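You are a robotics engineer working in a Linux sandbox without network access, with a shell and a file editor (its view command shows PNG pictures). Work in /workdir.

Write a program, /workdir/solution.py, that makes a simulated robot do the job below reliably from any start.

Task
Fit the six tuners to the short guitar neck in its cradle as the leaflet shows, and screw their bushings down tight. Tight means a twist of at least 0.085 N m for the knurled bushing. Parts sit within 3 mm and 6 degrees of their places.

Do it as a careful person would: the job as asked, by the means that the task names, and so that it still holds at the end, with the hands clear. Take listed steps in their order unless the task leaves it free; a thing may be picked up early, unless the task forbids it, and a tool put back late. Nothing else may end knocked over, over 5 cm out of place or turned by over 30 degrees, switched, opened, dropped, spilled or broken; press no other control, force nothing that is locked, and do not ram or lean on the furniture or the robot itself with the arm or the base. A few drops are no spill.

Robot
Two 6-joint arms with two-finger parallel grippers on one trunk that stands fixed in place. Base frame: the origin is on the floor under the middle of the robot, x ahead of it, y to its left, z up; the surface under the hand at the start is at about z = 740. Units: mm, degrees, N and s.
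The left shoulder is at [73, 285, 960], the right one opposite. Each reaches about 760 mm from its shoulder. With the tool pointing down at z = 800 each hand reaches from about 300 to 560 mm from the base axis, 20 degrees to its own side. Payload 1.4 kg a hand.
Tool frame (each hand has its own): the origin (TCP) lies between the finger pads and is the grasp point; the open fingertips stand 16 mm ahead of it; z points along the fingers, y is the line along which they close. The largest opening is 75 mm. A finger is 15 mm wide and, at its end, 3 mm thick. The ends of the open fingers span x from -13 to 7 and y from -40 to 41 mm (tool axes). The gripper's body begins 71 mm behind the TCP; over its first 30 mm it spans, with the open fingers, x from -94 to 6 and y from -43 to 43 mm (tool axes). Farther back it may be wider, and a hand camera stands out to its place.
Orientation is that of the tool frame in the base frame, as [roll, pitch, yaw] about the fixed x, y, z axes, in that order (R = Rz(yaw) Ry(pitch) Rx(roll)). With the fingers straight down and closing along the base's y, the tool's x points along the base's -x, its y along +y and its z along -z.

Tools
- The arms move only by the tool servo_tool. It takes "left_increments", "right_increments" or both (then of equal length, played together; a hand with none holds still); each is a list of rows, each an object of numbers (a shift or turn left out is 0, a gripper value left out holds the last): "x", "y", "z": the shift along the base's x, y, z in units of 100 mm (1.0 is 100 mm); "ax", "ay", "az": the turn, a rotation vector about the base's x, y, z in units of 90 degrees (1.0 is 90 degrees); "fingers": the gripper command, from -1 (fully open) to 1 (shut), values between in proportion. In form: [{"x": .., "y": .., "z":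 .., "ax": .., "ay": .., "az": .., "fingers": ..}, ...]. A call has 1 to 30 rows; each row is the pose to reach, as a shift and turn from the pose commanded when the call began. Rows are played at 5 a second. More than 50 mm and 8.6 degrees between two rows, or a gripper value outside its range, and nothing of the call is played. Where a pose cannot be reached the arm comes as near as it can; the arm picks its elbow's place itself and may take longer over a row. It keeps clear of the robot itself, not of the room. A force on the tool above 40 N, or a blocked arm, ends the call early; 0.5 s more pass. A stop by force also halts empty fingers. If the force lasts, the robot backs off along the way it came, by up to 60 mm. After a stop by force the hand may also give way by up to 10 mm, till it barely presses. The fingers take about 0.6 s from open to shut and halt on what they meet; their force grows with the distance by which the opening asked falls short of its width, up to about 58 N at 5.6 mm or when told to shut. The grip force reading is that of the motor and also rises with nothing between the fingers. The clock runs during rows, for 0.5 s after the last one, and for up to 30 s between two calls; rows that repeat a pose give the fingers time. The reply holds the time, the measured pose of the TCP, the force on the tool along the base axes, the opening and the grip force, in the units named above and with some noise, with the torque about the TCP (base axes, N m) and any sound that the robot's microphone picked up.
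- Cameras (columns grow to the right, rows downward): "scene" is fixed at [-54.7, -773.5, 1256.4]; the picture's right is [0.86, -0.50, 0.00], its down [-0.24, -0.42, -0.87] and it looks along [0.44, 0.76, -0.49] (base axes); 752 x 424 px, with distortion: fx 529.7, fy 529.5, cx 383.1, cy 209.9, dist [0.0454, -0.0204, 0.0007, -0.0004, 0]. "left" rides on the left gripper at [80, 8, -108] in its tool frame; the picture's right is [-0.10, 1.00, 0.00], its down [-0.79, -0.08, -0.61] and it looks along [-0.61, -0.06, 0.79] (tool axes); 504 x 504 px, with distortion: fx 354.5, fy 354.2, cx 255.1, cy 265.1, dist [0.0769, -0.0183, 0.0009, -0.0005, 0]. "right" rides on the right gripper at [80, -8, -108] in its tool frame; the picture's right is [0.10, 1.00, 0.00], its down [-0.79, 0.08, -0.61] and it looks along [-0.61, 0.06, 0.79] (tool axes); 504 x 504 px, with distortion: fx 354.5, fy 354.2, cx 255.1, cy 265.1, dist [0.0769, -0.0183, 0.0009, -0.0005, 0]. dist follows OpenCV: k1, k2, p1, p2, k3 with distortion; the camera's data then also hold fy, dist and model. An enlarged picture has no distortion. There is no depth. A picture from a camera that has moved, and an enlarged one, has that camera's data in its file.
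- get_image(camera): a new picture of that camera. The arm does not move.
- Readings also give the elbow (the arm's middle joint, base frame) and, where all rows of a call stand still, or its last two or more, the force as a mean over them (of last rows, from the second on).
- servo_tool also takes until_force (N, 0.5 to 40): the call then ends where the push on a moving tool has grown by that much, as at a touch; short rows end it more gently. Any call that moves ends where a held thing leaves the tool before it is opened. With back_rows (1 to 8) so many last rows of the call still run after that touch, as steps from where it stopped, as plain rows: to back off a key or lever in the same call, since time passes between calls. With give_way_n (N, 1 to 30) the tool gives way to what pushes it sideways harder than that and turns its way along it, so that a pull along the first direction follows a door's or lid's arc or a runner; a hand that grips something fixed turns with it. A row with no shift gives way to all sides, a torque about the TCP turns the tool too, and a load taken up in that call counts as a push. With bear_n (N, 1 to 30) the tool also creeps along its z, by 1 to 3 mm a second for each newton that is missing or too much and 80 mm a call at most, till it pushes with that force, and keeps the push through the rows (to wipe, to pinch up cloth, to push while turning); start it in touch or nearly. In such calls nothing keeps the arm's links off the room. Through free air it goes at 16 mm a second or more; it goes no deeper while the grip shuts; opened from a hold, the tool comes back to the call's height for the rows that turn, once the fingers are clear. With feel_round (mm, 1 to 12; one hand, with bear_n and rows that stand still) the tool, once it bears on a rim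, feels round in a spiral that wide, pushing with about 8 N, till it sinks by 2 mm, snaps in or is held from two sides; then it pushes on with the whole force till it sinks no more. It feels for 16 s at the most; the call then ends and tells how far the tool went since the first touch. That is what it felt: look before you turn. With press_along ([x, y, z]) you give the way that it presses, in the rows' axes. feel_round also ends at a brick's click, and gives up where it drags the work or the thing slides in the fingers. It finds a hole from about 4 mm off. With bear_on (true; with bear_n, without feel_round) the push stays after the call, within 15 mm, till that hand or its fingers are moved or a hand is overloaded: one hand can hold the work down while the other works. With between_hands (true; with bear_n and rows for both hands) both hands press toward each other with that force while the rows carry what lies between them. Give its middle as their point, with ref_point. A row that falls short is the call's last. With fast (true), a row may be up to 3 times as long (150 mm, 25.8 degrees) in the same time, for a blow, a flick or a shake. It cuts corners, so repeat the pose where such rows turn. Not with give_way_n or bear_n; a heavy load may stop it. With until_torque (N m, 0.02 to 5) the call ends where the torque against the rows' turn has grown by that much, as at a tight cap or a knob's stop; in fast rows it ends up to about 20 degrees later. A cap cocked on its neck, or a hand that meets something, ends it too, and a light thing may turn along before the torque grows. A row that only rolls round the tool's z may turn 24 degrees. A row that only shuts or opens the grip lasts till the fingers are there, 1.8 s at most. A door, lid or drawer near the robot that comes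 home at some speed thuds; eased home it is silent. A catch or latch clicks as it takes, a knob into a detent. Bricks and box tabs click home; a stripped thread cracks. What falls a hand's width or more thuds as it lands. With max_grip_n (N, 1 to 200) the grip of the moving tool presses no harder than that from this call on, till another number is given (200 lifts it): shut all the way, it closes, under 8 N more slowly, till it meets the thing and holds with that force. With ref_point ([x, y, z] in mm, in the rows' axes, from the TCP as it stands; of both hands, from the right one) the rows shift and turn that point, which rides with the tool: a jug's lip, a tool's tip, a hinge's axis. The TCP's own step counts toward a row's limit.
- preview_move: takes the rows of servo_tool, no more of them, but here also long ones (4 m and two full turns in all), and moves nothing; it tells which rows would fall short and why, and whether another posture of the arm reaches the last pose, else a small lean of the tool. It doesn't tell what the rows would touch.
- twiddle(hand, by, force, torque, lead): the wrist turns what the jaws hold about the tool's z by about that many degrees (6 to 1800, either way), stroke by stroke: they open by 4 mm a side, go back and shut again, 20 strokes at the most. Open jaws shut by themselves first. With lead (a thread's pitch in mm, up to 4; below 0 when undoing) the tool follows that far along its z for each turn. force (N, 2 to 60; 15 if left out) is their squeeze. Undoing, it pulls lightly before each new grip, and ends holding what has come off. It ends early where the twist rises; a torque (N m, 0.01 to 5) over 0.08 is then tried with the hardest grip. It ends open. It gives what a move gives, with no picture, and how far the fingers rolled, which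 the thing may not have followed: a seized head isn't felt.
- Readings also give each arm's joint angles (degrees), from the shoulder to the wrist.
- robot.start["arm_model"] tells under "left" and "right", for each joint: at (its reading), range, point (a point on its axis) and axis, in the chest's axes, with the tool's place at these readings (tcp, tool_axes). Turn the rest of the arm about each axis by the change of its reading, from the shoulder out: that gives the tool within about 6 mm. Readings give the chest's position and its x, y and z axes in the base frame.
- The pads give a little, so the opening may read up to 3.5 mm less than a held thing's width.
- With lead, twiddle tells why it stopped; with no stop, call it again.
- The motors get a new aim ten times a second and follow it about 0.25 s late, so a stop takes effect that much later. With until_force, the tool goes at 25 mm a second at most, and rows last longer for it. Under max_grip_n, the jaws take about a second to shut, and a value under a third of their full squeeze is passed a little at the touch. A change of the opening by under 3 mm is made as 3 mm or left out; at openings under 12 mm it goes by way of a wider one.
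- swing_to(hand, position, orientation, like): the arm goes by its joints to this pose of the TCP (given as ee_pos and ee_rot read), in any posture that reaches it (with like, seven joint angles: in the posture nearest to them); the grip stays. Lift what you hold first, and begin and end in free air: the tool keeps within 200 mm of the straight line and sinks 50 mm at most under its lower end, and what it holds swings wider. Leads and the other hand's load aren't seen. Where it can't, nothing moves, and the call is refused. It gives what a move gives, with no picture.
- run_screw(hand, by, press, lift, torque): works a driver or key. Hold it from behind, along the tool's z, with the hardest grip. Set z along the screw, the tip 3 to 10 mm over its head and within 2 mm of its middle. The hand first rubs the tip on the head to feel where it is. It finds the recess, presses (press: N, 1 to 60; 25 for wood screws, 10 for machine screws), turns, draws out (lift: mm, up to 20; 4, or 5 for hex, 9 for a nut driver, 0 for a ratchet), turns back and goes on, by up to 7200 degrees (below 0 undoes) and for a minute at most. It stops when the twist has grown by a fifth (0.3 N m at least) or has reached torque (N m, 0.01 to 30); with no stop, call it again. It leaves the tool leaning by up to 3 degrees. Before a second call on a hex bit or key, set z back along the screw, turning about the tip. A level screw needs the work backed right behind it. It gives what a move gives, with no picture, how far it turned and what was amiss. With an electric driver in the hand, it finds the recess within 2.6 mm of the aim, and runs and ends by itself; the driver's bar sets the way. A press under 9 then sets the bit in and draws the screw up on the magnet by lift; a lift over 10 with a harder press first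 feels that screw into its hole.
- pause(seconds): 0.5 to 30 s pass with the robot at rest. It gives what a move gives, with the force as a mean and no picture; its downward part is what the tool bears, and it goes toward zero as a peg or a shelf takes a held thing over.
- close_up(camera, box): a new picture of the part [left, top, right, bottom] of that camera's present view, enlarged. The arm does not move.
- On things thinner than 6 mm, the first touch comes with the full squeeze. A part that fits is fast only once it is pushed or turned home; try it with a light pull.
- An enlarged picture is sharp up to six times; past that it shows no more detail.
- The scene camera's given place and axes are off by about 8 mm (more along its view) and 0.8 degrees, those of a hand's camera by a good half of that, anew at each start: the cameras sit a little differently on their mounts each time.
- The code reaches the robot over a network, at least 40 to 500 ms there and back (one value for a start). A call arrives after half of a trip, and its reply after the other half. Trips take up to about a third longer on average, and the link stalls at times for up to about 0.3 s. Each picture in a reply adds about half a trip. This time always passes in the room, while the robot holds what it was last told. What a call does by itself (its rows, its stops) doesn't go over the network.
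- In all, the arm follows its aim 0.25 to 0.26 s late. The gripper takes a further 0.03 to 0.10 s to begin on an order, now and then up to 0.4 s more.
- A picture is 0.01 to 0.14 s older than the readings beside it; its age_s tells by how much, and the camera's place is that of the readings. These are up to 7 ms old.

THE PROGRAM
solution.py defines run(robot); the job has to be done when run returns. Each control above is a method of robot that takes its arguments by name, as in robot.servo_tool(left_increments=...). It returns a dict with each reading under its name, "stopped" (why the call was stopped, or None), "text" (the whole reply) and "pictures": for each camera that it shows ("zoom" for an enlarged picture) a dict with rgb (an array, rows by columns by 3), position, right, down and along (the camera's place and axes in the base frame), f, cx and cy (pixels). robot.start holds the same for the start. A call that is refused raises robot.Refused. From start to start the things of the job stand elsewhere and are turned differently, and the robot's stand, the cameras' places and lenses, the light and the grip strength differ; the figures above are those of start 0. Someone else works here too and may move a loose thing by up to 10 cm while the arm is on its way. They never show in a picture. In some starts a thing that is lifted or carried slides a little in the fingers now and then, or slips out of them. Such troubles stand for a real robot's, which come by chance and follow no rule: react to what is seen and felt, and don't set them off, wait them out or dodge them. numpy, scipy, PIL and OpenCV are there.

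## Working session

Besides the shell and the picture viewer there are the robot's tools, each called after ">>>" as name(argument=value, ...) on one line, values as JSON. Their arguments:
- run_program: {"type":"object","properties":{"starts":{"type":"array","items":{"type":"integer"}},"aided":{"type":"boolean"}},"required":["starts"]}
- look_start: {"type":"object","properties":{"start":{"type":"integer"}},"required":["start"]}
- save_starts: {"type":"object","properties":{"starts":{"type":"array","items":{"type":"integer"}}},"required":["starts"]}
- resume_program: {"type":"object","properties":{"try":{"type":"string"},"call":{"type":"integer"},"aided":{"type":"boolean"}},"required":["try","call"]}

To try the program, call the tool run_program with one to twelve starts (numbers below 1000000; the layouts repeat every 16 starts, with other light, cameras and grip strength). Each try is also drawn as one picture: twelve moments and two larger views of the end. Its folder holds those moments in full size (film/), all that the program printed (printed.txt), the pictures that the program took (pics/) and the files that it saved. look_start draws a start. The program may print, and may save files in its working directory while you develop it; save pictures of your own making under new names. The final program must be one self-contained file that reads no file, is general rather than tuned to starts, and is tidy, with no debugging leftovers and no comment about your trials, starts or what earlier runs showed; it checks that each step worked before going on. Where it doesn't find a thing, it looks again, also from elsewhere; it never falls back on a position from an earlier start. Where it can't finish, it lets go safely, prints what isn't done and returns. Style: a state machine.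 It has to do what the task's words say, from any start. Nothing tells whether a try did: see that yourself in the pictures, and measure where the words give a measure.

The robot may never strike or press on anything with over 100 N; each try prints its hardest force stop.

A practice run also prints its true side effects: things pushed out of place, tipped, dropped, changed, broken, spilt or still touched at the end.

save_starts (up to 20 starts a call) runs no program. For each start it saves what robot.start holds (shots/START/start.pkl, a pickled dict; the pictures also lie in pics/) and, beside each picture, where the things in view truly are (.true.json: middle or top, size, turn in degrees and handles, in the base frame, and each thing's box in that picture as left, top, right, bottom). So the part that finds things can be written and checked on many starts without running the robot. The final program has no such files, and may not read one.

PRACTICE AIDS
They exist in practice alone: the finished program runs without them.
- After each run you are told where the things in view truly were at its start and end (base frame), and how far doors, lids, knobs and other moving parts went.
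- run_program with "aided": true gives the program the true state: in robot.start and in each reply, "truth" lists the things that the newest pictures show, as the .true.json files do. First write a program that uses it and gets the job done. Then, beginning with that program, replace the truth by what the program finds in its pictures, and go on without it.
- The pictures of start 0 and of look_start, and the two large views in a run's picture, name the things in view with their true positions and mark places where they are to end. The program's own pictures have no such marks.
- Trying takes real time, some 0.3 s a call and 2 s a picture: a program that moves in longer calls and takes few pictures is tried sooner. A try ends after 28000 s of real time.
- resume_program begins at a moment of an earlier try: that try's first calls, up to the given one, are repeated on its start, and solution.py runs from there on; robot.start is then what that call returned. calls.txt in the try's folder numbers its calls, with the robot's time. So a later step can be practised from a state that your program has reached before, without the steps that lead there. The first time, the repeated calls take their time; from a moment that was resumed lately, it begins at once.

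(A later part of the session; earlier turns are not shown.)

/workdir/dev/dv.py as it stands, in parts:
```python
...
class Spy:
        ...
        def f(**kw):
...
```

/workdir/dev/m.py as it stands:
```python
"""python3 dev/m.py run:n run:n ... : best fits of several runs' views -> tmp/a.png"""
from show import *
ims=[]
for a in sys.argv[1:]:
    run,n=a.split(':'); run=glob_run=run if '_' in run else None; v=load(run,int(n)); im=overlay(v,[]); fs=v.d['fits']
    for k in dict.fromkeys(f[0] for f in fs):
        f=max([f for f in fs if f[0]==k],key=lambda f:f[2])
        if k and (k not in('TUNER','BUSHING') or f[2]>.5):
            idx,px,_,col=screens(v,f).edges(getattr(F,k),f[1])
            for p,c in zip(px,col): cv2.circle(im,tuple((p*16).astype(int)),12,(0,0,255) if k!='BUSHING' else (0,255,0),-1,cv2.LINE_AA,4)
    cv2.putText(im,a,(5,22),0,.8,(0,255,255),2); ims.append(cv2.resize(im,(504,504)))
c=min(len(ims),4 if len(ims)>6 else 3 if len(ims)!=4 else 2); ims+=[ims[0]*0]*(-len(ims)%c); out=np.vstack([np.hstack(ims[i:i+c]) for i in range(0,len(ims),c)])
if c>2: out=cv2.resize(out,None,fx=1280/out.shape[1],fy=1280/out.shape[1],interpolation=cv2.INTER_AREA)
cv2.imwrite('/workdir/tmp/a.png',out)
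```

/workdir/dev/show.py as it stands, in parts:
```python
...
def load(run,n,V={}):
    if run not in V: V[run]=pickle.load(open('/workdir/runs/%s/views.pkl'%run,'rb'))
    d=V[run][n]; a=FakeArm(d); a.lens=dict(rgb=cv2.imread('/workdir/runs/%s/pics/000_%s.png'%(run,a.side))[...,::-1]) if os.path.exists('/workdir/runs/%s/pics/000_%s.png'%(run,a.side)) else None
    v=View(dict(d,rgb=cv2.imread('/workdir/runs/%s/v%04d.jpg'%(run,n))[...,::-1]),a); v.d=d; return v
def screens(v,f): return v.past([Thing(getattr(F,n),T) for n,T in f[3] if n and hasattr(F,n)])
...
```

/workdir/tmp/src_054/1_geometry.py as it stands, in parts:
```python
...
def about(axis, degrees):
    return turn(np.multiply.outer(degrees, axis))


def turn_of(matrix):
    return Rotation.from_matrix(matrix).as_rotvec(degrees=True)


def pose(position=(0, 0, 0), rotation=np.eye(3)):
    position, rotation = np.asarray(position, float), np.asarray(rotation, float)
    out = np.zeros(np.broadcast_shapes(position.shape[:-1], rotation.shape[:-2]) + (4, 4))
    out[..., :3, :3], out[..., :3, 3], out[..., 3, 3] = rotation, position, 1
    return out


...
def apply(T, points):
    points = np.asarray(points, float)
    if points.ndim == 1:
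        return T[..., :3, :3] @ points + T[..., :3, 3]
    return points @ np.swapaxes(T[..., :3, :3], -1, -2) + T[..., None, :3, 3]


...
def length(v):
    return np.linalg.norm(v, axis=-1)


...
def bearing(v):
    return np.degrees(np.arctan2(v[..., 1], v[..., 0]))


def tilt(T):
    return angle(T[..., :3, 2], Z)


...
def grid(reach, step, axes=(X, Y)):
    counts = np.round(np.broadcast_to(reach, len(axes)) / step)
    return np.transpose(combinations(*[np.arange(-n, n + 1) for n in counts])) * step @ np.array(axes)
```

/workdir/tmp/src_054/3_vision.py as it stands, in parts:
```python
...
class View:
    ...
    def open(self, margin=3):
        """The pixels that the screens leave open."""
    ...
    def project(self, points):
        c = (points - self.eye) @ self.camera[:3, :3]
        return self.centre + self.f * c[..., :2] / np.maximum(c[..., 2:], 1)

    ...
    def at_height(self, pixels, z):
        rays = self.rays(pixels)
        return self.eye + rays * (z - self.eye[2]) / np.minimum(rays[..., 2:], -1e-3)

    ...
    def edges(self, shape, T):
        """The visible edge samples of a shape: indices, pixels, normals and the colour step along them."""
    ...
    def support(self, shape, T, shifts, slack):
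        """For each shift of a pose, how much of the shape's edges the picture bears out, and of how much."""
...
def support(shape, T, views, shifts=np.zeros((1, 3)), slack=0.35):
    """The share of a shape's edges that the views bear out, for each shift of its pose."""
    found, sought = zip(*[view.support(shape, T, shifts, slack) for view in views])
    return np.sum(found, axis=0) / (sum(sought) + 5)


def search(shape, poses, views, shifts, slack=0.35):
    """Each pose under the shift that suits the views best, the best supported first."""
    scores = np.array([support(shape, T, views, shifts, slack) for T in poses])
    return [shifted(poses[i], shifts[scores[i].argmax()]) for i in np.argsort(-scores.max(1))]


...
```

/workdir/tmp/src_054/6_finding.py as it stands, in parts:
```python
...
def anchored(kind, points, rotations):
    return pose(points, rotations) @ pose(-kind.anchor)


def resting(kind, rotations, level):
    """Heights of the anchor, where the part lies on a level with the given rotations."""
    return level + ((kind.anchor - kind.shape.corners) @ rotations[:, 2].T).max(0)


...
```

```bash
cd /workdir; cat src/3_vision*
```

```text
# ---------------------------------------------------------------- shapes in pictures

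# Colours by which a solid stands out from what lies behind its outline.
BRIGHT, BLUE, WARM = unit(np.array([[1, 1, 1], [0, 0, 1], [1, 0, -1.0]]))
COLD = unit(np.array([-1, -0.3, 0.3]))
ANY = np.zeros(3)


def box(low, high):
    return np.transpose(combinations(*zip(low, high))).astype(float)


def lathe(*rings, sides=24):
    """Corners of a solid turned round z, from (radius, height) rings."""
    a = np.arange(sides) * 2 * np.pi / sides
    return np.vstack([np.c_[r * np.cos(a), r * np.sin(a), np.full(sides, z)] for r, z in rings])


def slab(outline, *levels):
    """Corners of a flat solid, from its outline and (inset, height) levels."""
    outline = np.array(outline, float)
    middle, half = (outline.max(0) + outline.min(0)) / 2, np.ptp(outline, axis=0) / 2
    return np.vstack([np.c_[middle + (outline - middle) * (1 - inset / half), np.full(len(outline), z)]
                      for inset, z in levels])


def rounded(low, high, radius):
    a = np.radians([0, 30, 60, 90])
    arc = radius * (np.c_[np.cos(a), np.sin(a)] - 1)
    return np.vstack([arc * sign + np.where(sign > 0, high, low) for sign in box((-1, -1), (1, 1))])


def edge(a, b, n1, n2, colour, sharp, spacing):
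    """Samples along the edge from a to b between two faces with the normals n1 and n2."""
    size = length(b - a)
    count = max(1, round(size / spacing))
    points = a + np.outer((np.arange(count) + 0.5) / count, b - a)
    return np.c_[points, np.tile(np.r_[(b - a) / size, n1, n2, colour, sharp, size / count / spacing], (count, 1))]


def rim(centre, radius, up, colour):
    """Edge samples round the mouth of a hole."""
    corners = lathe((radius, 0))
    return [edge(centre + a, centre + b, up * Z, -unit(a + b), colour, True, 1.0)
            for a, b in zip(corners, np.roll(corners, 1, 0))]


class Shape:
    """Convex solids, each given as (corners, colour), with samples along their edges.

    The edges of a solid whose colour is None are not looked for; marks are further edges.
    The hands keep a berth from it beyond their usual margins."""

    def __init__(self, solids, spacing=1.0, marks=(), matte=True, berth=0):
        self.matte, self.berth = matte, berth
        self.solids = [corners for corners, _ in solids]
        self.corners = np.vstack(self.solids)
        self.planes, rows = [], [np.zeros((0, 17))]
        for corners, colour in solids:
            hull = ConvexHull(corners)
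            self.planes.append(np.unique(hull.equations.round(6), axis=0))
            for face, k in np.ndindex(hull.neighbors.shape):
                other = hull.neighbors[face, k]
                n1, n2 = hull.equations[[face, other], :3]
                if colour is not None and face < other and n1 @ n2 < 0.99999:
                    a, b = hull.points[np.delete(hull.simplices[face], k)]
                    rows.append(edge(a, b, n1, n2, colour, n1 @ n2 < 0.84, spacing))
        rows = np.vstack(rows)
        aside = 0.1 * (rows[:, 6:9] - rows[:, 9:12])
        flush = np.maximum(self.depth(rows[:, :3] + aside), self.depth(rows[:, :3] - aside)) > 0.05
        rows = np.vstack([rows[~flush], *marks])
        self.point, self.along, self.n1, self.n2, self.colour = np.split(rows[:, :15], 5, axis=1)
        self.sharp, self.weight = rows[:, 15] > 0, rows[:, 16]

    def depth(self, points):
        """How far points lie inside the shape; below zero outside it."""
        return np.max([-(points @ planes[:, :3].T + planes[:, 3]).max(-1) for planes in self.planes], axis=0)

    def hides(self, points, eye, grown=-0.05):
        hidden = np.zeros(len(points), bool)
        for planes in self.planes:
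            here = points @ planes[:, :3].T + planes[:, 3] - grown
            there = planes[:, :3] @ eye + planes[:, 3] - grown
            cross = here / np.where(here == there, 1e-9, here - there)
            enter, leave = np.where(here > 0, cross, 0).max(1), np.where(there > 0, cross, 1).min(1)
            hidden |= (enter < leave) & ~((here > 0) & (there > 0)).any(1)
        return hidden


class Thing:
    def __init__(self, shape, T):
        self.shape, self.pose = shape, T

    @property
    def position(self):
        return self.pose[:3, 3]


class View:
    """An undistorted picture from a hand's camera. Screens are the things that stand in its way."""

    def __init__(self, picture, arm):
        self.rgb = picture["rgb"]
        self.f, self.centre = picture["f"], np.array([picture["cx"], picture["cy"]])
        self.size = np.array(self.rgb.shape[1::-1])
        self.image = cv2.GaussianBlur(np.sqrt(self.rgb.astype(np.float32)), (0, 0), 0.8)
        self.arm, self.q, self.slack, self.width, self.tool = arm, arm.q, arm.slack, arm.width, arm.tool()
        self.camera = self.tool @ arm.mount()
        self.eye = self.camera[:3, 3]
        self.screens = [Thing(gripper(round(self.width * 2) / 2), self.tool)]

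    def past(self, things):
        """The same view, with those things as further screens that reach into it."""
        view = copy(self)
        outlines = [self.project(apply(thing.pose, thing.shape.corners)) for thing in things]
        view.screens = self.screens + [thing for thing, pixels in zip(things, outlines)
                                       if (pixels.max(0) > 0).all() and (pixels.min(0) < self.size).all()]
        return view

    def open(self, margin=3):
        """The pixels that the screens leave open."""
        mask = np.zeros(self.rgb.shape[:2], np.uint8)
        for thing in self.screens:
            for solid in thing.shape.solids:
                corners = apply(thing.pose, solid[:, None] + margin * box((-1, -1, -1), (1, 1, 1))).reshape(-1, 3)
                cv2.fillConvexPoly(mask, cv2.convexHull(np.int32(np.clip(self.project(corners), -3e4, 3e4))), 1)
        return mask == 0

    def project(self, points):
        c = (points - self.eye) @ self.camera[:3, :3]
        return self.centre + self.f * c[..., :2] / np.maximum(c[..., 2:], 1)

    def rays(self, pixels):
        flat = (pixels - self.centre) / self.f
        return unit(np.concatenate([flat, np.ones_like(flat[..., :1])], -1) @ self.camera[:3, :3].T)

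    def at_height(self, pixels, z):
        rays = self.rays(pixels)
        return self.eye + rays * (z - self.eye[2]) / np.minimum(rays[..., 2:], -1e-3)

    def scale(self, point):
        """Pixels per millimetre at a point."""
        return self.f / np.maximum((point - self.eye) @ self.camera[:3, 2], 1)

    def shows(self, points, grown=0.8):
        pixels = self.project(points)
        seen = ((pixels > 4) & (pixels < self.size - 4)).all(-1)
        for thing in self.screens:
            back = inv(thing.pose)
            seen[seen] = ~thing.shape.hides(apply(back, points[seen]), apply(back, self.eye), grown)
        return seen

    def edges(self, shape, T):
        """The visible edge samples of a shape: indices, pixels, normals and the colour step along them."""
        eye = apply(inv(T), self.eye)
        sight = unit(eye - shape.point)
        f1, f2 = (shape.n1 * sight).sum(1), (shape.n2 * sight).sum(1)
        outline = (f1 > 0) != (f2 > 0)
        index = np.flatnonzero(outline | shape.sharp & (f1 > 0.1) & (f2 > 0.1))
        index = index[~shape.hides(shape.point[index], eye)]
        index = index[self.shows(apply(T, shape.point[index]))]
        point, n1, n2, outline = shape.point[index], shape.n1[index], shape.n2[index], outline[index, None]
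        pixels = self.project(apply(T, point))
        normal = unit(self.project(apply(T, point + 0.1 * shape.along[index])) - pixels)[:, ::-1] * [1, -1]
        outward = self.project(apply(T, point + 0.1 * np.where(outline, n1 + n2, n2 - n1))) - pixels
        normal *= np.where((normal * outward).sum(1) < 0, -1, 1)[:, None]
        rise = (n2 - n1) @ T[2, :3]
        shading = np.sign(rise) * (np.abs(rise) > 0.5) * shape.colour[index].any(1) * shape.matte
        return index, pixels, normal, np.where(outline, -shape.colour[index], np.outer(shading, BRIGHT))

    def sample(self, pixels):
        pixels = pixels.astype(np.float32)
        return cv2.remap(self.image, pixels[..., 0], pixels[..., 1], cv2.INTER_LINEAR, borderMode=cv2.BORDER_REPLICATE)

    def seek(self, pixels, normal, colour, reach):
        """The offset along each normal at which the expected colour step is found, and its strength."""
        step = max(reach / 12, 0.5)
        half = max(1, round(1.2 / step))
        count = np.ceil(reach / step) + half + 1
        t = np.arange(-count, count + 1) * step
        line = pixels[:, None] + t[:, None] * normal[:, None]
        along = normal[:, None, ::-1] * [1, -1]
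        profile = sum(self.sample(line + k * along) for k in (-2, 0, 2)) / 3
        power, t = step_strength(profile[:, 2 * half:] - profile[:, :-2 * half], colour), t[half + 1:-half - 1]
        a, b, c = power[:, :-2], power[:, 1:-1], power[:, 2:]
        merit = np.where((b >= a) & (b >= c), b * np.exp(-(t / reach) ** 2), 0)
        pick = np.arange(len(pixels)), merit.argmax(1)
        offset = t[pick[1]] + step / 2 * (a - c)[pick] / np.minimum((a - 2 * b + c)[pick], -1e-6)
        return offset, np.where(merit[pick] > 0, b[pick], 0)

    def support(self, shape, T, shifts, slack):
        """For each shift of a pose, how much of the shape's edges the picture bears out, and of how much."""
        index, pixels, normal, colour = self.edges(shape, T)
        if len(index) == 0:
            return np.zeros(len(shifts)), 0.0
        middle = apply(T, shape.point[index].mean(0))
        spots = pixels[:, None] + (self.project(middle + shifts) - self.project(middle))
        across = normal[:, None] * max(slack * self.scale(middle), 1.0)
        power = step_strength(self.sample(spots + across) - self.sample(spots - across), colour)
        weight = shape.weight[index] * np.where(colour.any(1), 1, 0.6)
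        return weight @ np.tanh(power / 0.8), weight.sum()


def step_strength(change, colour):
    return np.where(colour.any(1)[:, None], np.einsum("nsc,nc->ns", change, colour), length(change) - 0.2)


def support(shape, T, views, shifts=np.zeros((1, 3)), slack=0.35):
    """The share of a shape's edges that the views bear out, for each shift of its pose."""
    found, sought = zip(*[view.support(shape, T, shifts, slack) for view in views])
    return np.sum(found, axis=0) / (sum(sought) + 5)


def search(shape, poses, views, shifts, slack=0.35):
    """Each pose under the shift that suits the views best, the best supported first."""
    scores = np.array([support(shape, T, views, shifts, slack) for T in poses])
    return [shifted(poses[i], shifts[scores[i].argmax()]) for i in np.argsort(-scores.max(1))]


Fit = namedtuple("Fit", "pose support certainty")


def fit(shape, T, views, spread, reaches, prior=None, axes=np.eye(3)):
    """Moves pose T till the shape's edges lie on those in the views.

    spread tells how far it may lie from the prior, as shifts along and turns about the given axes;
    reaches are the widths within which the edges are sought, round by round."""
    prior = T if prior is None else prior
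    stiffness = np.kron(np.eye(2), axes.T) / np.reshape(spread, (6, 1))
    stiffness = stiffness.T @ stiffness
    for reach in reaches:
        slopes, misses, trust = [np.zeros((0, 6))], [np.zeros(0)], [np.zeros(0)]
        for view in views:
            index, pixels, normal, colour = view.edges(shape, T)
            if len(index):
                scale = view.scale(T[:3, 3])
                offset, strength = view.seek(pixels, normal, colour, max(reach * scale, 1.2))
                moves = view.project(apply(nudged(T, 0.01 * np.eye(6)), shape.point[index])) - pixels
                slopes.append((moves * normal).sum(2).T / 0.01 / scale)
                misses.append(offset / scale)
                trust.append(np.clip(strength / 0.8, 0, 1) ** 2 * shape.weight[index] * np.where(colour.any(1), 1, 0.4))
        J, miss, trust = np.vstack(slopes), np.concatenate(misses), np.concatenate(trust)
        step = np.zeros(6)
        for _ in range(4):
            w = trust / (reach ** 2 + 9 * (miss - J @ step) ** 2)
            certainty = J.T * w @ J
            step = np.linalg.solve(certainty + stiffness, J.T * w @ miss + stiffness @ gap(T, prior))
        T = nudged(T, step)
    return Fit(T, support(shape, T, views)[0], certainty)
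```

```bash
cd /workdir; grep -n "227, -181\|227, -18\|stock" runs/054_start23/log.txt | head -40 | cut -c1-200; cd dev; cat show.py; python3 m.py 054_start23:51 054_start23:109 054_start23:110 054_start23:111
```

```text
16:  stock v35 right parts 10 dropped []
19:  stock v47 right parts 10 dropped []
21:  stock v49 right parts 10 dropped []
23:  examine [ 238. -165.  747.] v51 B0.55 T0.81 -> tuner [ 218.6 -190.4  743.7] t1.3 b50 | tune[227, -181, 764] y-40 t10
24:  stock v50 right parts 11 dropped []
28:  stock v52 right parts 12 dropped []
31:  stock v55 right parts 12 dropped []
53:  stock v65 right parts 12 dropped []
75:  stock v75 right parts 12 dropped []
96:  stock v85 right parts 12 dropped []
97:  sight True v86 T0.79 [ 224.5 -180.4  725. ] t22.5 b49 moved [  4.8   8.  -19.3] | tune[227, -181, 763] y-40 t10
102:  stock v87 right parts 12 dropped []
124:  stock v99 right parts 12 dropped []
145:  stock v109 right parts 12 dropped []
146:  sight True v110 T0.75 [ 224.6 -176.8  723.7] t21.8 b48 moved [ 0.4  2.4 -1.8] | tune[227, -181, 763] y-40 t9
169:  stock v114 right parts 12 dropped []
196:  stock v119 right parts 12 dropped []
198:  stock v121 right parts 12 dropped []
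210:  stock v128 right parts 12 dropped []
290:  stock v155 right parts 12 dropped []
311:  stock v164 right parts 12 dropped []
331:  stock v174 right parts 12 dropped []
351:  stock v183 right parts 12 dropped []
371:  stock v192 right parts 12 dropped []
399:  stock v204 right parts 12 dropped []
413:  stock v212 right parts 12 dropped []
415:  stock v215 left parts 12 dropped []
430:  stock v222 left parts 12 dropped []
432:  stock v226 left parts 12 dropped []
444:  stock v233 left parts 12 dropped []
"""python3 dev/show.py run n[,n..] [KINDS] : views with best fits -> tmp/a.png"""
from dv import *
def load(run,n,V={}):
    if run not in V: V[run]=pickle.load(open('/workdir/runs/%s/views.pkl'%run,'rb'))
    d=V[run][n]; a=FakeArm(d); a.lens=dict(rgb=cv2.imread('/workdir/runs/%s/pics/000_%s.png'%(run,a.side))[...,::-1]) if os.path.exists('/workdir/runs/%s/pics/000_%s.png'%(run,a.side)) else None
    v=View(dict(d,rgb=cv2.imread('/workdir/runs/%s/v%04d.jpg'%(run,n))[...,::-1]),a); v.d=d; return v
def screens(v,f): return v.past([Thing(getattr(F,n),T) for n,T in f[3] if n and hasattr(F,n)])
if __name__=='__main__':
    ims=[]; mode=sys.argv[3] if len(sys.argv)>3 else 'both'
    for n in map(int,sys.argv[2].split(',')):
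        v=load(sys.argv[1],n); raw=overlay(v,[]); im=raw.copy()
        if mode!='raw':
            fs=v.d['fits']; print(n,[(f[0],round(f[2],2),f[1][:3,3].round(1),round(tilt(f[1]))) for f in fs][-6:])
            for k in dict.fromkeys(f[0] for f in fs):
                f=max([f for f in fs if f[0]==k],key=lambda f:f[2])
                if k:
                    idx,px,_,col=screens(v,f).edges(getattr(F,k),f[1])
                    for p,c in zip(px,col): cv2.circle(im,tuple((p*16).astype(int)),14,(0,0,255) if c.any() else (0,255,0),-1,cv2.LINE_AA,4)
        cv2.putText(im,str(n),(5,18),0,.6,(0,255,255),2)
        ims+=[raw,im] if mode=='both' else [im]
    ims=[cv2.resize(i,(504,504)) for i in ims]; c=min(len(ims),4 if len(ims)>6 else 3 if len(ims)!=4 else 2)
    ims+=[ims[0]*0]*(-len(ims)%c); out=np.vstack([np.hstack(ims[i:i+c]) for i in range(0,len(ims),c)])
    if c>2: out=cv2.resize(out,None,fx=1280/out.shape[1],fy=1280/out.shape[1],interpolation=cv2.INTER_AREA)
    cv2.imwrite('/workdir/tmp/a.png',out)
```

View /workdir/tmp/a.png

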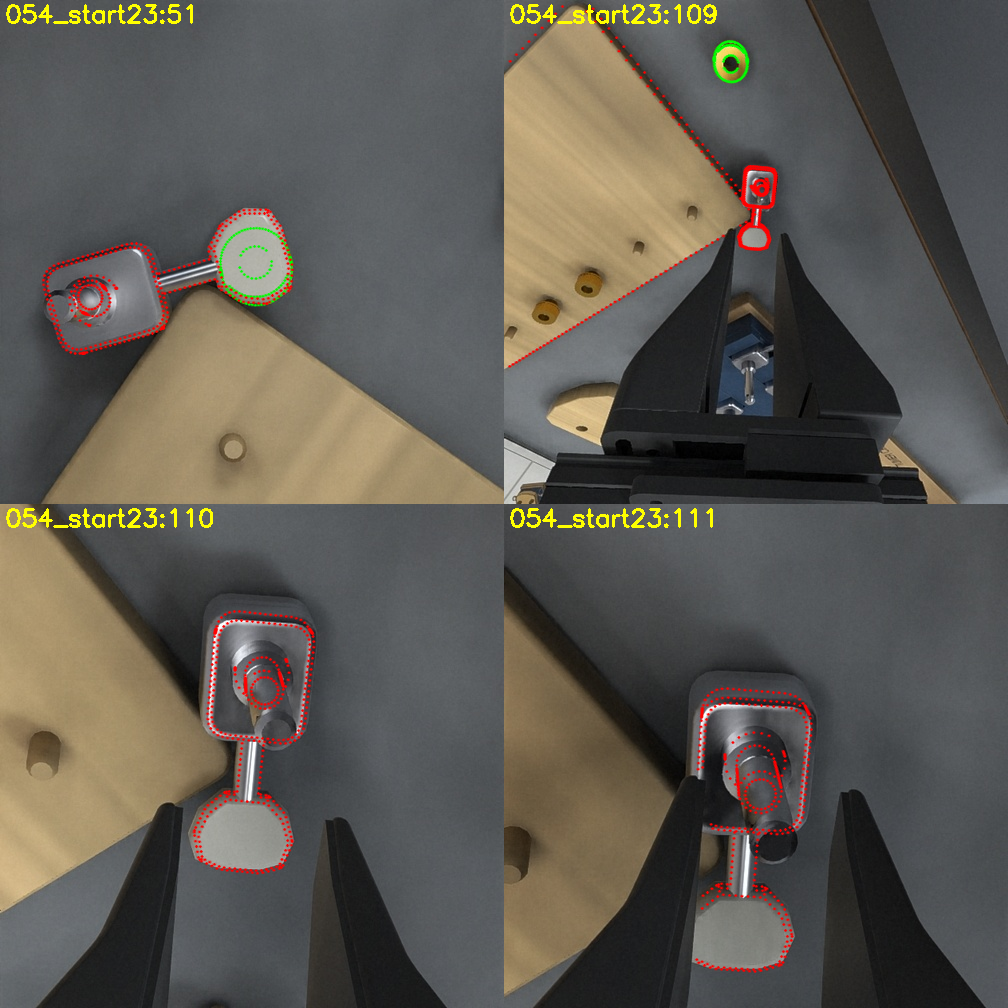

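```bash
cd /workdir/dev; cat > f2.py <<'E'
from show import *
import glob,re
np.set_printoptions(linewidth=200,suppress=True,precision=2)
rows=[]
for d in sorted(glob.glob('/workdir/runs/054_start*')):
    run=d.split('/')[-1]
    for l in open(d+'/log.txt'):
        m=re.search(r'(sight True|examine \[.*?\]) v(\d+) (.*)',l)
        if not m or not re.search(r'T0\.\d',l) or 'nothing' in l or ('examine' in l and '-> tuner' not in l): continue
        n=int(m.group(2)); v=load(run,n); f=max([f for f in v.d['fits'] if f[0]=='TUNER'],key=lambda f:f[2]); v=screens(v,f)
        t=min([t for t in v.d['truth'] if 'tuner' in t['name']],key=lambda t:length(np.subtract(t['centre'],apply(f[1],[15,0,20]))))
        sp=support(POST,f[1],[v])[0]; low=apply(f[1],TUNER.corners)[:,2].min()
        rows.append((run,n,m.group(1)[:5],f[2],sp,tilt(f[1]),t.get('tilt',0),low,len(v.edges(POST,f[1])[0])))
pickle.dump(rows,open('../tmp/f2.pkl','wb'))
R=np.array([r[3:] for r in rows]); print(len(rows),np.percentile(R[:,0],[0,5,25,50,95]),np.percentile(R[:,1],[0,5,25,50,95]),np.percentile(R[:,4],[0,2,5,25,50]))
for r in rows:
    if r[6]>2 or abs(r[5]-r[6])>3 or r[3]<.8 or r[7]<736: print(r[:3],np.array(r[3:]))
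E
python3 f2.py
```

```text
192 [0.64 0.73 0.83 0.86 0.91] [0.   0.5  0.65 0.74 0.83] [720.34 736.03 736.88 737.96 738.74]
('054_start18', 107, 'sight') [  0.72   0.69   0.1    0.   738.89  83.  ]
('054_start18', 112, 'sight') [  0.74   0.74   0.19   0.   738.53  83.  ]
('054_start18', 130, 'sight') [  0.77   0.61   0.15   0.   738.68  86.  ]
('054_start20', 99, 'exami') [  0.64   0.59  90.53  90.   739.14  85.  ]
('054_start20', 175, 'sight') [  0.76   0.56  91.38  90.   736.9   71.  ]
('054_start20', 180, 'sight') [  0.7    0.57   1.29   0.   736.89  83.  ]
('054_start21', 39, 'exami') [  0.78   0.5   23.07  23.   739.35  86.  ]
('054_start21', 125, 'sight') [  0.76   0.6   24.07  23.   738.72  83.  ]
('054_start21', 130, 'sight') [  0.69   0.59   1.64   0.   738.18  83.  ]
('054_start22', 120, 'sight') [  0.79   0.69   0.41   0.   746.17  83.  ]
('054_start22', 125, 'sight') [  0.78   0.61   0.75   0.   737.6   83.  ]
('054_start23', 51, 'exami') [  0.81   0.71   1.26  10.   743.45  80.  ]
('054_start23', 86, 'sight') [  0.79   0.56  22.47  10.   721.67  80.  ]
('054_start23', 110, 'sight') [  0.75   0.53  21.76   9.   720.34  84.  ]
('054_start23', 115, 'sight') [  0.75   0.51  18.53   9.   723.04  89.  ]
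('054_start25', 52, 'exami') [  0.8    0.52   1.34   0.   738.65  57.  ]
('054_start25', 136, 'sight') [  0.75   0.64   0.2    0.   737.32  83.  ]
('054_start25', 141, 'sight') [  0.77   0.62   0.2    0.   737.91  83.  ]
('054_start27', 37, 'exami') [  0.72   0.4    4.57   8.   739.07  87.  ]
('054_start27', 108, 'sight') [  0.73   0.68   0.56   0.   739.37  85.  ]
('054_start27', 120, 'sight') [  0.74   0.49   8.64   8.   738.51  84.  ]
('054_start27', 125, 'sight') [  0.75   0.49   0.45   0.   738.98  84.  ]
('054_start28', 36, 'exami') [  0.78   0.65   0.1    0.   738.02  71.  ]
('054_start28', 93, 'sight') [  0.8    0.57   0.45   0.   736.24  90.  ]
('054_start29', 119, 'sight') [  0.77   0.54   0.7    0.   739.5   72.  ]
('054_start29', 132, 'sight') [  0.73   0.53   1.23   0.   736.98  83.  ]
('054_start29', 137, 'sight') [  0.77   0.7    1.4    0.   737.5   84.  ]
('054_start30', 56, 'exami') [  0.78   0.64   0.85   0.   736.86  85.  ]
('054_start30', 117, 'sight') [  0.71   0.58   0.95   0.   735.71  83.  ]
('054_start30', 122, 'sight') [  0.73   0.58   0.47   0.   739.29  82.  ]
('054_start31', 107, 'sight') [  0.68   0.64   0.34   0.   738.08  83.  ]
('054_start31', 112, 'sight') [  0.66   0.58   0.33   0.   739.79  83.  ]
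```

```bash
cd /workdir/dev; cat > f3.py <<'E'
from show import *
np.set_printoptions(linewidth=200,suppress=True,precision=2)
for run,n in [('054_start23',51),('054_start23',86),('054_start23',110),('054_start23',115),('054_start27',37),('054_start27',120),('054_start21',39),('054_start21',125),('054_start31',112),('054_start30',117)]:
    v=load(run,n); f=max([f for f in v.d['fits'] if f[0]=='TUNER'],key=lambda f:f[2]); v=screens(v,f)
    print(run,n,[(round(g[2],2),round(tilt(g[1])),round(g[1][2,3])) for g in v.d['fits'] if g[0]=='TUNER'])
    T=f[1]; pixel=v.project(apply(T,BUTTON))
    rot=np.vstack([np.eye(3)[None],TILTS])@about(Z,bearing(T[:3,0]))
    pts=np.array([v.at_height(pixel,z) for z in resting(TUNERS,rot,738)])
    t=time.time(); starts=search(TUNER,anchored(TUNERS,pts,rot),[v],grid(5,1,v.camera[:3,:2].T),.9); t1=time.time()
    for S in starts[:7]:
        g=fit(TUNER,S,[v],(4,4,4,5,5,5),(2,1.5,1,.7,.5)); print('   start',turn_of(S[:3,:3]@about(Z,-bearing(T[:3,0])))[:2].round(),'->%.2f'%g.support,g.pose[:3,3],g.pose[:3,2],'tilt %.0f'%tilt(g.pose),'low %.1f'%apply(g.pose,TUNER.corners)[:,2].min(),'post %.2f'%support(POST,g.pose,[v])[0])
    print('   t',t1-t,time.time()-t1)
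E
python3 f3.py
```

```text
054_start23 51 [(np.float64(0.81), 1, 744), (np.float64(0.59), 4, 743), (np.float64(0.51), 1, 741)]
   start [10. -6.] ->0.83 [ 219.51 -189.02  740.09] [-0.11 -0.13  0.98] tilt 10 low 738.7 post 0.72
   start [0. 0.] ->0.80 [ 218.59 -190.33  742.84] [0.01 0.02 1.  ] tilt 1 low 742.6 post 0.71
   start [  6. -10.] ->0.83 [ 219.52 -189.02  740.02] [-0.12 -0.13  0.98] tilt 10 low 738.6 post 0.72
   start [ -0. -11.] ->0.74 [ 220.67 -190.72  741.14] [-0.2   0.02  0.98] tilt 12 low 739.1 post 0.55
   start [ -6. -10.] ->0.73 [ 220.13 -191.25  742.58] [-0.13  0.08  0.99] tilt 9 low 741.3 post 0.49
   start [10.  5.] ->0.73 [ 218.1  -189.19  742.14] [ 0.08 -0.14  0.99] tilt 9 low 740.6 post 0.36
   start [ 6. 10.] ->0.74 [ 217.75 -189.48  743.89] [ 0.11 -0.1   0.99] tilt 9 low 742.6 post 0.37
   t 0.2858693599700928 0.24648165702819824
054_start23 86 [(np.float64(0.67), 2, 743), (np.float64(0.68), 0, 739), (np.float64(0.55), 0, 741), (np.float64(0.38), 3, 741), (np.float64(0.79), 22, 725), (np.float64(0.78), 11, 734), (np.float64(0.79), 11, 734)]
   start [11.  0.] ->0.76 [ 219.3  -187.4   740.04] [-0.05 -0.16  0.99] tilt 10 low 738.4 post 0.51
   start [10. -6.] ->0.84 [ 219.92 -187.68  739.5 ] [-0.11 -0.13  0.99] tilt 10 low 738.1 post 0.79
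   start [  6. -10.] ->0.81 [ 220.17 -187.73  739.33] [-0.13 -0.11  0.99] tilt 10 low 737.9 post 0.65
   start [ -0. -11.] ->0.73 [ 219.89 -187.99  740.14] [-0.17 -0.06  0.98] tilt 10 low 738.3 post 0.53
   start [19. 11.] ->0.68 [ 217.14 -186.55  742.25] [ 0.14 -0.31  0.94] tilt 20 low 738.9 post 0.44
   start [ 11. -19.] ->0.71 [ 221.85 -187.57  736.69] [-0.32 -0.19  0.93] tilt 22 low 733.2 post 0.68
   start [0. 0.] ->0.67 [ 221.84 -185.41  738.1 ] [-0.02 -0.    1.  ] tilt 1 low 737.9 post 0.42
   t 0.18654274940490723 0.24059271812438965
054_start23 110 [(np.float64(0.75), 22, 724)]
   start [10. -6.] ->0.85 [ 220.13 -187.47  739.64] [-0.11 -0.13  0.99] tilt 10 low 738.3 post 0.80
   start [11.  0.] ->0.72 [ 219.61 -185.66  738.79] [ 0.   -0.21  0.98] tilt 12 low 736.7 post 0.45
   start [  6. -10.] ->0.85 [ 220.15 -187.49  739.66] [-0.11 -0.13  0.99] tilt 10 low 738.3 post 0.80
   start [10.  5.] ->0.75 [ 219.1  -186.21  740.21] [ 0.04 -0.2   0.98] tilt 11 low 738.2 post 0.59
   start [ -0. -11.] ->0.69 [ 219.83 -188.35  741.49] [-0.15 -0.04  0.99] tilt 9 low 739.9 post 0.30
   start [ 19. -11.] ->0.68 [ 219.78 -187.9   738.32] [-0.2  -0.29  0.94] tilt 21 low 735.3 post 0.62
   start [19. 11.] ->0.64 [ 217.79 -186.26  741.81] [ 0.13 -0.31  0.94] tilt 19 low 738.6 post 0.41
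   t 0.18548154830932617 0.24530744552612305
054_start23 115 [(np.float64(0.75), 19, 726)]
   start [  6. -10.] ->0.89 [ 219.13 -189.87  739.89] [-0.11 -0.13  0.99] tilt 10 low 738.5 post 0.83
   start [10. -6.] ->0.89 [ 219.12 -189.87  739.9 ] [-0.11 -0.13  0.99] tilt 10 low 738.5 post 0.84
   start [11.  0.] ->0.85 [ 218.86 -189.84  740.29] [-0.09 -0.13  0.99] tilt 9 low 738.9 post 0.73
   start [ -0. -11.] ->0.71 [ 221.16 -190.96  739.74] [-0.2   0.02  0.98] tilt 11 low 737.8 post 0.37
   start [ -0. -22.] ->0.69 [ 221.75 -191.7   739.56] [-0.34 -0.04  0.94] tilt 20 low 736.1 post 0.52
   start [22. -0.] ->0.68 [ 217.86 -188.53  739.46] [-0.02 -0.32  0.95] tilt 18 low 736.3 post 0.48
   start [ -6. -10.] ->0.61 [ 221.7  -190.65  739.72] [-0.18  0.06  0.98] tilt 11 low 738.0 post 0.28
   t 0.16394519805908203 0.20627236366271973
054_start27 37 [(np.float64(0.72), 5, 740), (np.float64(0.56), 1, 740), (np.float64(0.48), 1, 740)]
   start [-5. 10.] ->0.80 [ 591.7  -311.83  740.58] [0.11 0.1  0.99] tilt 9 low 739.1 post 0.60
   start [ -6. -10.] ->0.68 [ 594.75 -311.61  738.86] [-0.12  0.07  0.99] tilt 8 low 737.6 post 0.54
   start [ -0. -11.] ->0.70 [ 594.54 -311.19  740.25] [-0.14  0.03  0.99] tilt 8 low 739.1 post 0.64
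   start [0. 0.] ->0.78 [ 592.41 -311.66  739.97] [0.07 0.09 0.99] tilt 7 low 738.9 post 0.50
   start [ -0. -22.] ->0.56 [ 597.37 -311.32  743.24] [-0.39  0.    0.92] tilt 23 low 739.3 post 0.41
   start [  6. -10.] ->0.58 [ 595.99 -310.89  741.07] [-0.15 -0.05  0.99] tilt 9 low 739.2 post 0.16
   start [-10.   5.] ->0.80 [ 591.78 -311.85  740.5 ] [0.11 0.1  0.99] tilt 9 low 739.0 post 0.62
   t 0.1662766933441162 0.19542956352233887
054_start27 120 [(np.float64(0.74), 9, 740)]
   start [-5. 10.] ->0.74 [ 591.69 -308.16  740.07] [0.12 0.1  0.99] tilt 9 low 738.5 post 0.48
   start [-11.   0.] ->0.73 [ 591.95 -308.37  739.79] [0.1  0.11 0.99] tilt 8 low 738.4 post 0.50
   start [-10.   5.] ->0.74 [ 591.62 -308.06  740.16] [0.11 0.1  0.99] tilt 9 low 738.7 post 0.49
   start [-10.  -6.] ->0.67 [ 592.81 -309.23  738.8 ] [0.06 0.14 0.99] tilt 9 low 737.5 post 0.54
   start [ 0. 22.] ->0.45 [ 590.61 -307.36  740.97] [0.28 0.03 0.96] tilt 17 low 738.3 post 0.02
   start [ 0. 11.] ->0.62 [ 591.4  -307.48  741.12] [0.13 0.08 0.99] tilt 9 low 739.6 post 0.28
   start [-11. -19.] ->0.46 [ 594.77 -308.97  738.92] [-0.26  0.19  0.95] tilt 19 low 735.8 post 0.22
   t 0.17655682563781738 0.19791078567504883
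054_start21 39 [(np.float64(0.45), 3, 740), (np.float64(0.41), 2, 739), (np.float64(0.37), 1, 739), (np.float64(0.78), 23, 746), (np.float64(0.69), 17, 743), (np.float64(0.54), 16, 746)]
   start [ 0. 22.] ->0.79 [ 586.07 -100.07  744.82] [0.39 0.01 0.92] tilt 23 low 738.3 post 0.50
   start [ 6. 10.] ->0.67 [588.82 -98.31 739.04] [ 0.27 -0.04  0.96] tilt 16 low 735.1 post 0.47
   start [ 0. 11.] ->0.72 [588.72 -98.53 738.79] [0.31 0.01 0.95] tilt 18 low 735.0 post 0.35
   start [11. -0.] ->0.51 [589.83 -98.12 740.23] [-0.03 -0.2   0.98] tilt 12 low 737.6 post 0.44
   start [10.  6.] ->0.54 [589.04 -98.1  740.16] [ 0.17 -0.12  0.98] tilt 12 low 736.8 post 0.27
   start [  6. -10.] ->0.49 [590.33 -98.33 739.33] [-0.2  -0.16  0.97] tilt 15 low 737.1 post 0.53
   start [10. -6.] ->0.49 [590.54 -98.   739.22] [-0.09 -0.16  0.98] tilt 10 low 737.1 post 0.46
   t 0.16412901878356934 0.19538354873657227
054_start21 125 [(np.float64(0.76), 24, 745)]
   start [ 0. 22.] ->0.76 [587.57 -99.39 745.11] [0.41 0.03 0.91] tilt 24 low 738.6 post 0.58
   start [ 6. 10.] ->0.54 [591.46 -96.55 743.15] [ 0.23 -0.09  0.97] tilt 15 low 738.7 post 0.55
   start [ 0. 11.] ->0.55 [589.81 -97.81 743.18] [ 0.28 -0.05  0.96] tilt 17 low 738.4 post 0.50
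   start [10.  5.] ->0.44 [591.42 -96.27 741.96] [ 0.13 -0.17  0.98] tilt 12 low 738.0 post 0.51
   start [-11.  19.] ->0.37 [ 585.04 -101.48  741.05] [0.33 0.16 0.93] tilt 22 low 737.4 post 0.10
   start [11. -0.] ->0.46 [592.62 -95.52 742.68] [ 0.04 -0.24  0.97] tilt 14 low 738.3 post 0.54
   start [-5. 10.] ->0.33 [ 586.97 -100.54  739.56] [0.17 0.1  0.98] tilt 11 low 737.8 post 0.14
   t 0.19421076774597168 0.23948359489440918
054_start31 112 [(np.float64(0.65), 0, 740), (np.float64(0.66), 0, 740), (np.float64(0.4), 1, 740), (np.float64(0.43), 1, 740), (np.float64(0.59), 5, 737), (np.float64(0.59), 5, 737), (np.float64(0.38), 21, 729), (np.float64(0.27), 89, 755), (np.float64(0.32), 90, 754), (np.float64(0.23), 91, 754), (np.float64(0.38), 138, 776), (np.float64(0.38), 136, 776), (np.float64(0.4), 137, 776)]
   start [0. 0.] ->0.67 [ 503.81 -403.8   738.78] [-0.01 -0.01  1.  ] tilt 1 low 738.7 post 0.55
   start [11.  0.] ->0.47 [ 503.11 -390.13  739.76] [ 0.01 -0.15  0.99] tilt 8 low 738.5 post 0.42
   start [10.  5.] ->0.47 [ 502.6  -391.16  740.22] [ 0.05 -0.12  0.99] tilt 7 low 739.0 post 0.44
   start [ 0. 11.] ->0.55 [ 502.5  -401.95  739.91] [0.09 0.01 1.  ] tilt 5 low 739.1 post 0.54
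   start [-5. 10.] ->0.52 [ 502.49 -405.07  739.93] [0.12 0.05 0.99] tilt 7 low 738.5 post 0.48
   start [ 6. 10.] ->0.52 [ 501.95 -395.11  741.01] [ 0.1  -0.05  0.99] tilt 7 low 739.9 post 0.48
   start [-10.   5.] ->0.46 [ 502.98 -412.4   739.99] [0.08 0.13 0.99] tilt 9 low 737.9 post 0.50
   t 0.14893054962158203 0.18488693237304688
054_start30 117 [(np.float64(0.71), 1, 736)]
   start [0. 0.] ->0.70 [ 701.27 -380.93  736.21] [ 0.01 -0.01  1.  ] tilt 1 low 736.0 post 0.58
   start [10.  5.] ->0.53 [ 697.43 -379.15  738.11] [ 0.06 -0.06  1.  ] tilt 5 low 737.3 post 0.20
   start [-10.  -6.] ->0.68 [ 700.65 -381.04  736.59] [0.   0.01 1.  ] tilt 1 low 736.4 post 0.57
   start [ -6. -10.] ->0.32 [ 689.65 -376.41  741.14] [-0.13  0.08  0.99] tilt 9 low 739.6 post 0.46
   start [19. 11.] ->0.29 [ 691.93 -372.91  740.44] [ 0.19 -0.29  0.94] tilt 20 low 737.5 post 0.06
   start [-19. -11.] ->0.27 [ 693.95 -380.91  742.7 ] [-0.14  0.31  0.94] tilt 20 low 739.8 post 0.06
   start [11. -0.] ->0.30 [ 687.88 -375.53  740.76] [ 0.04 -0.17  0.98] tilt 10 low 739.2 post -0.04
   t 0.15495085716247559 0.20036077499389648
```

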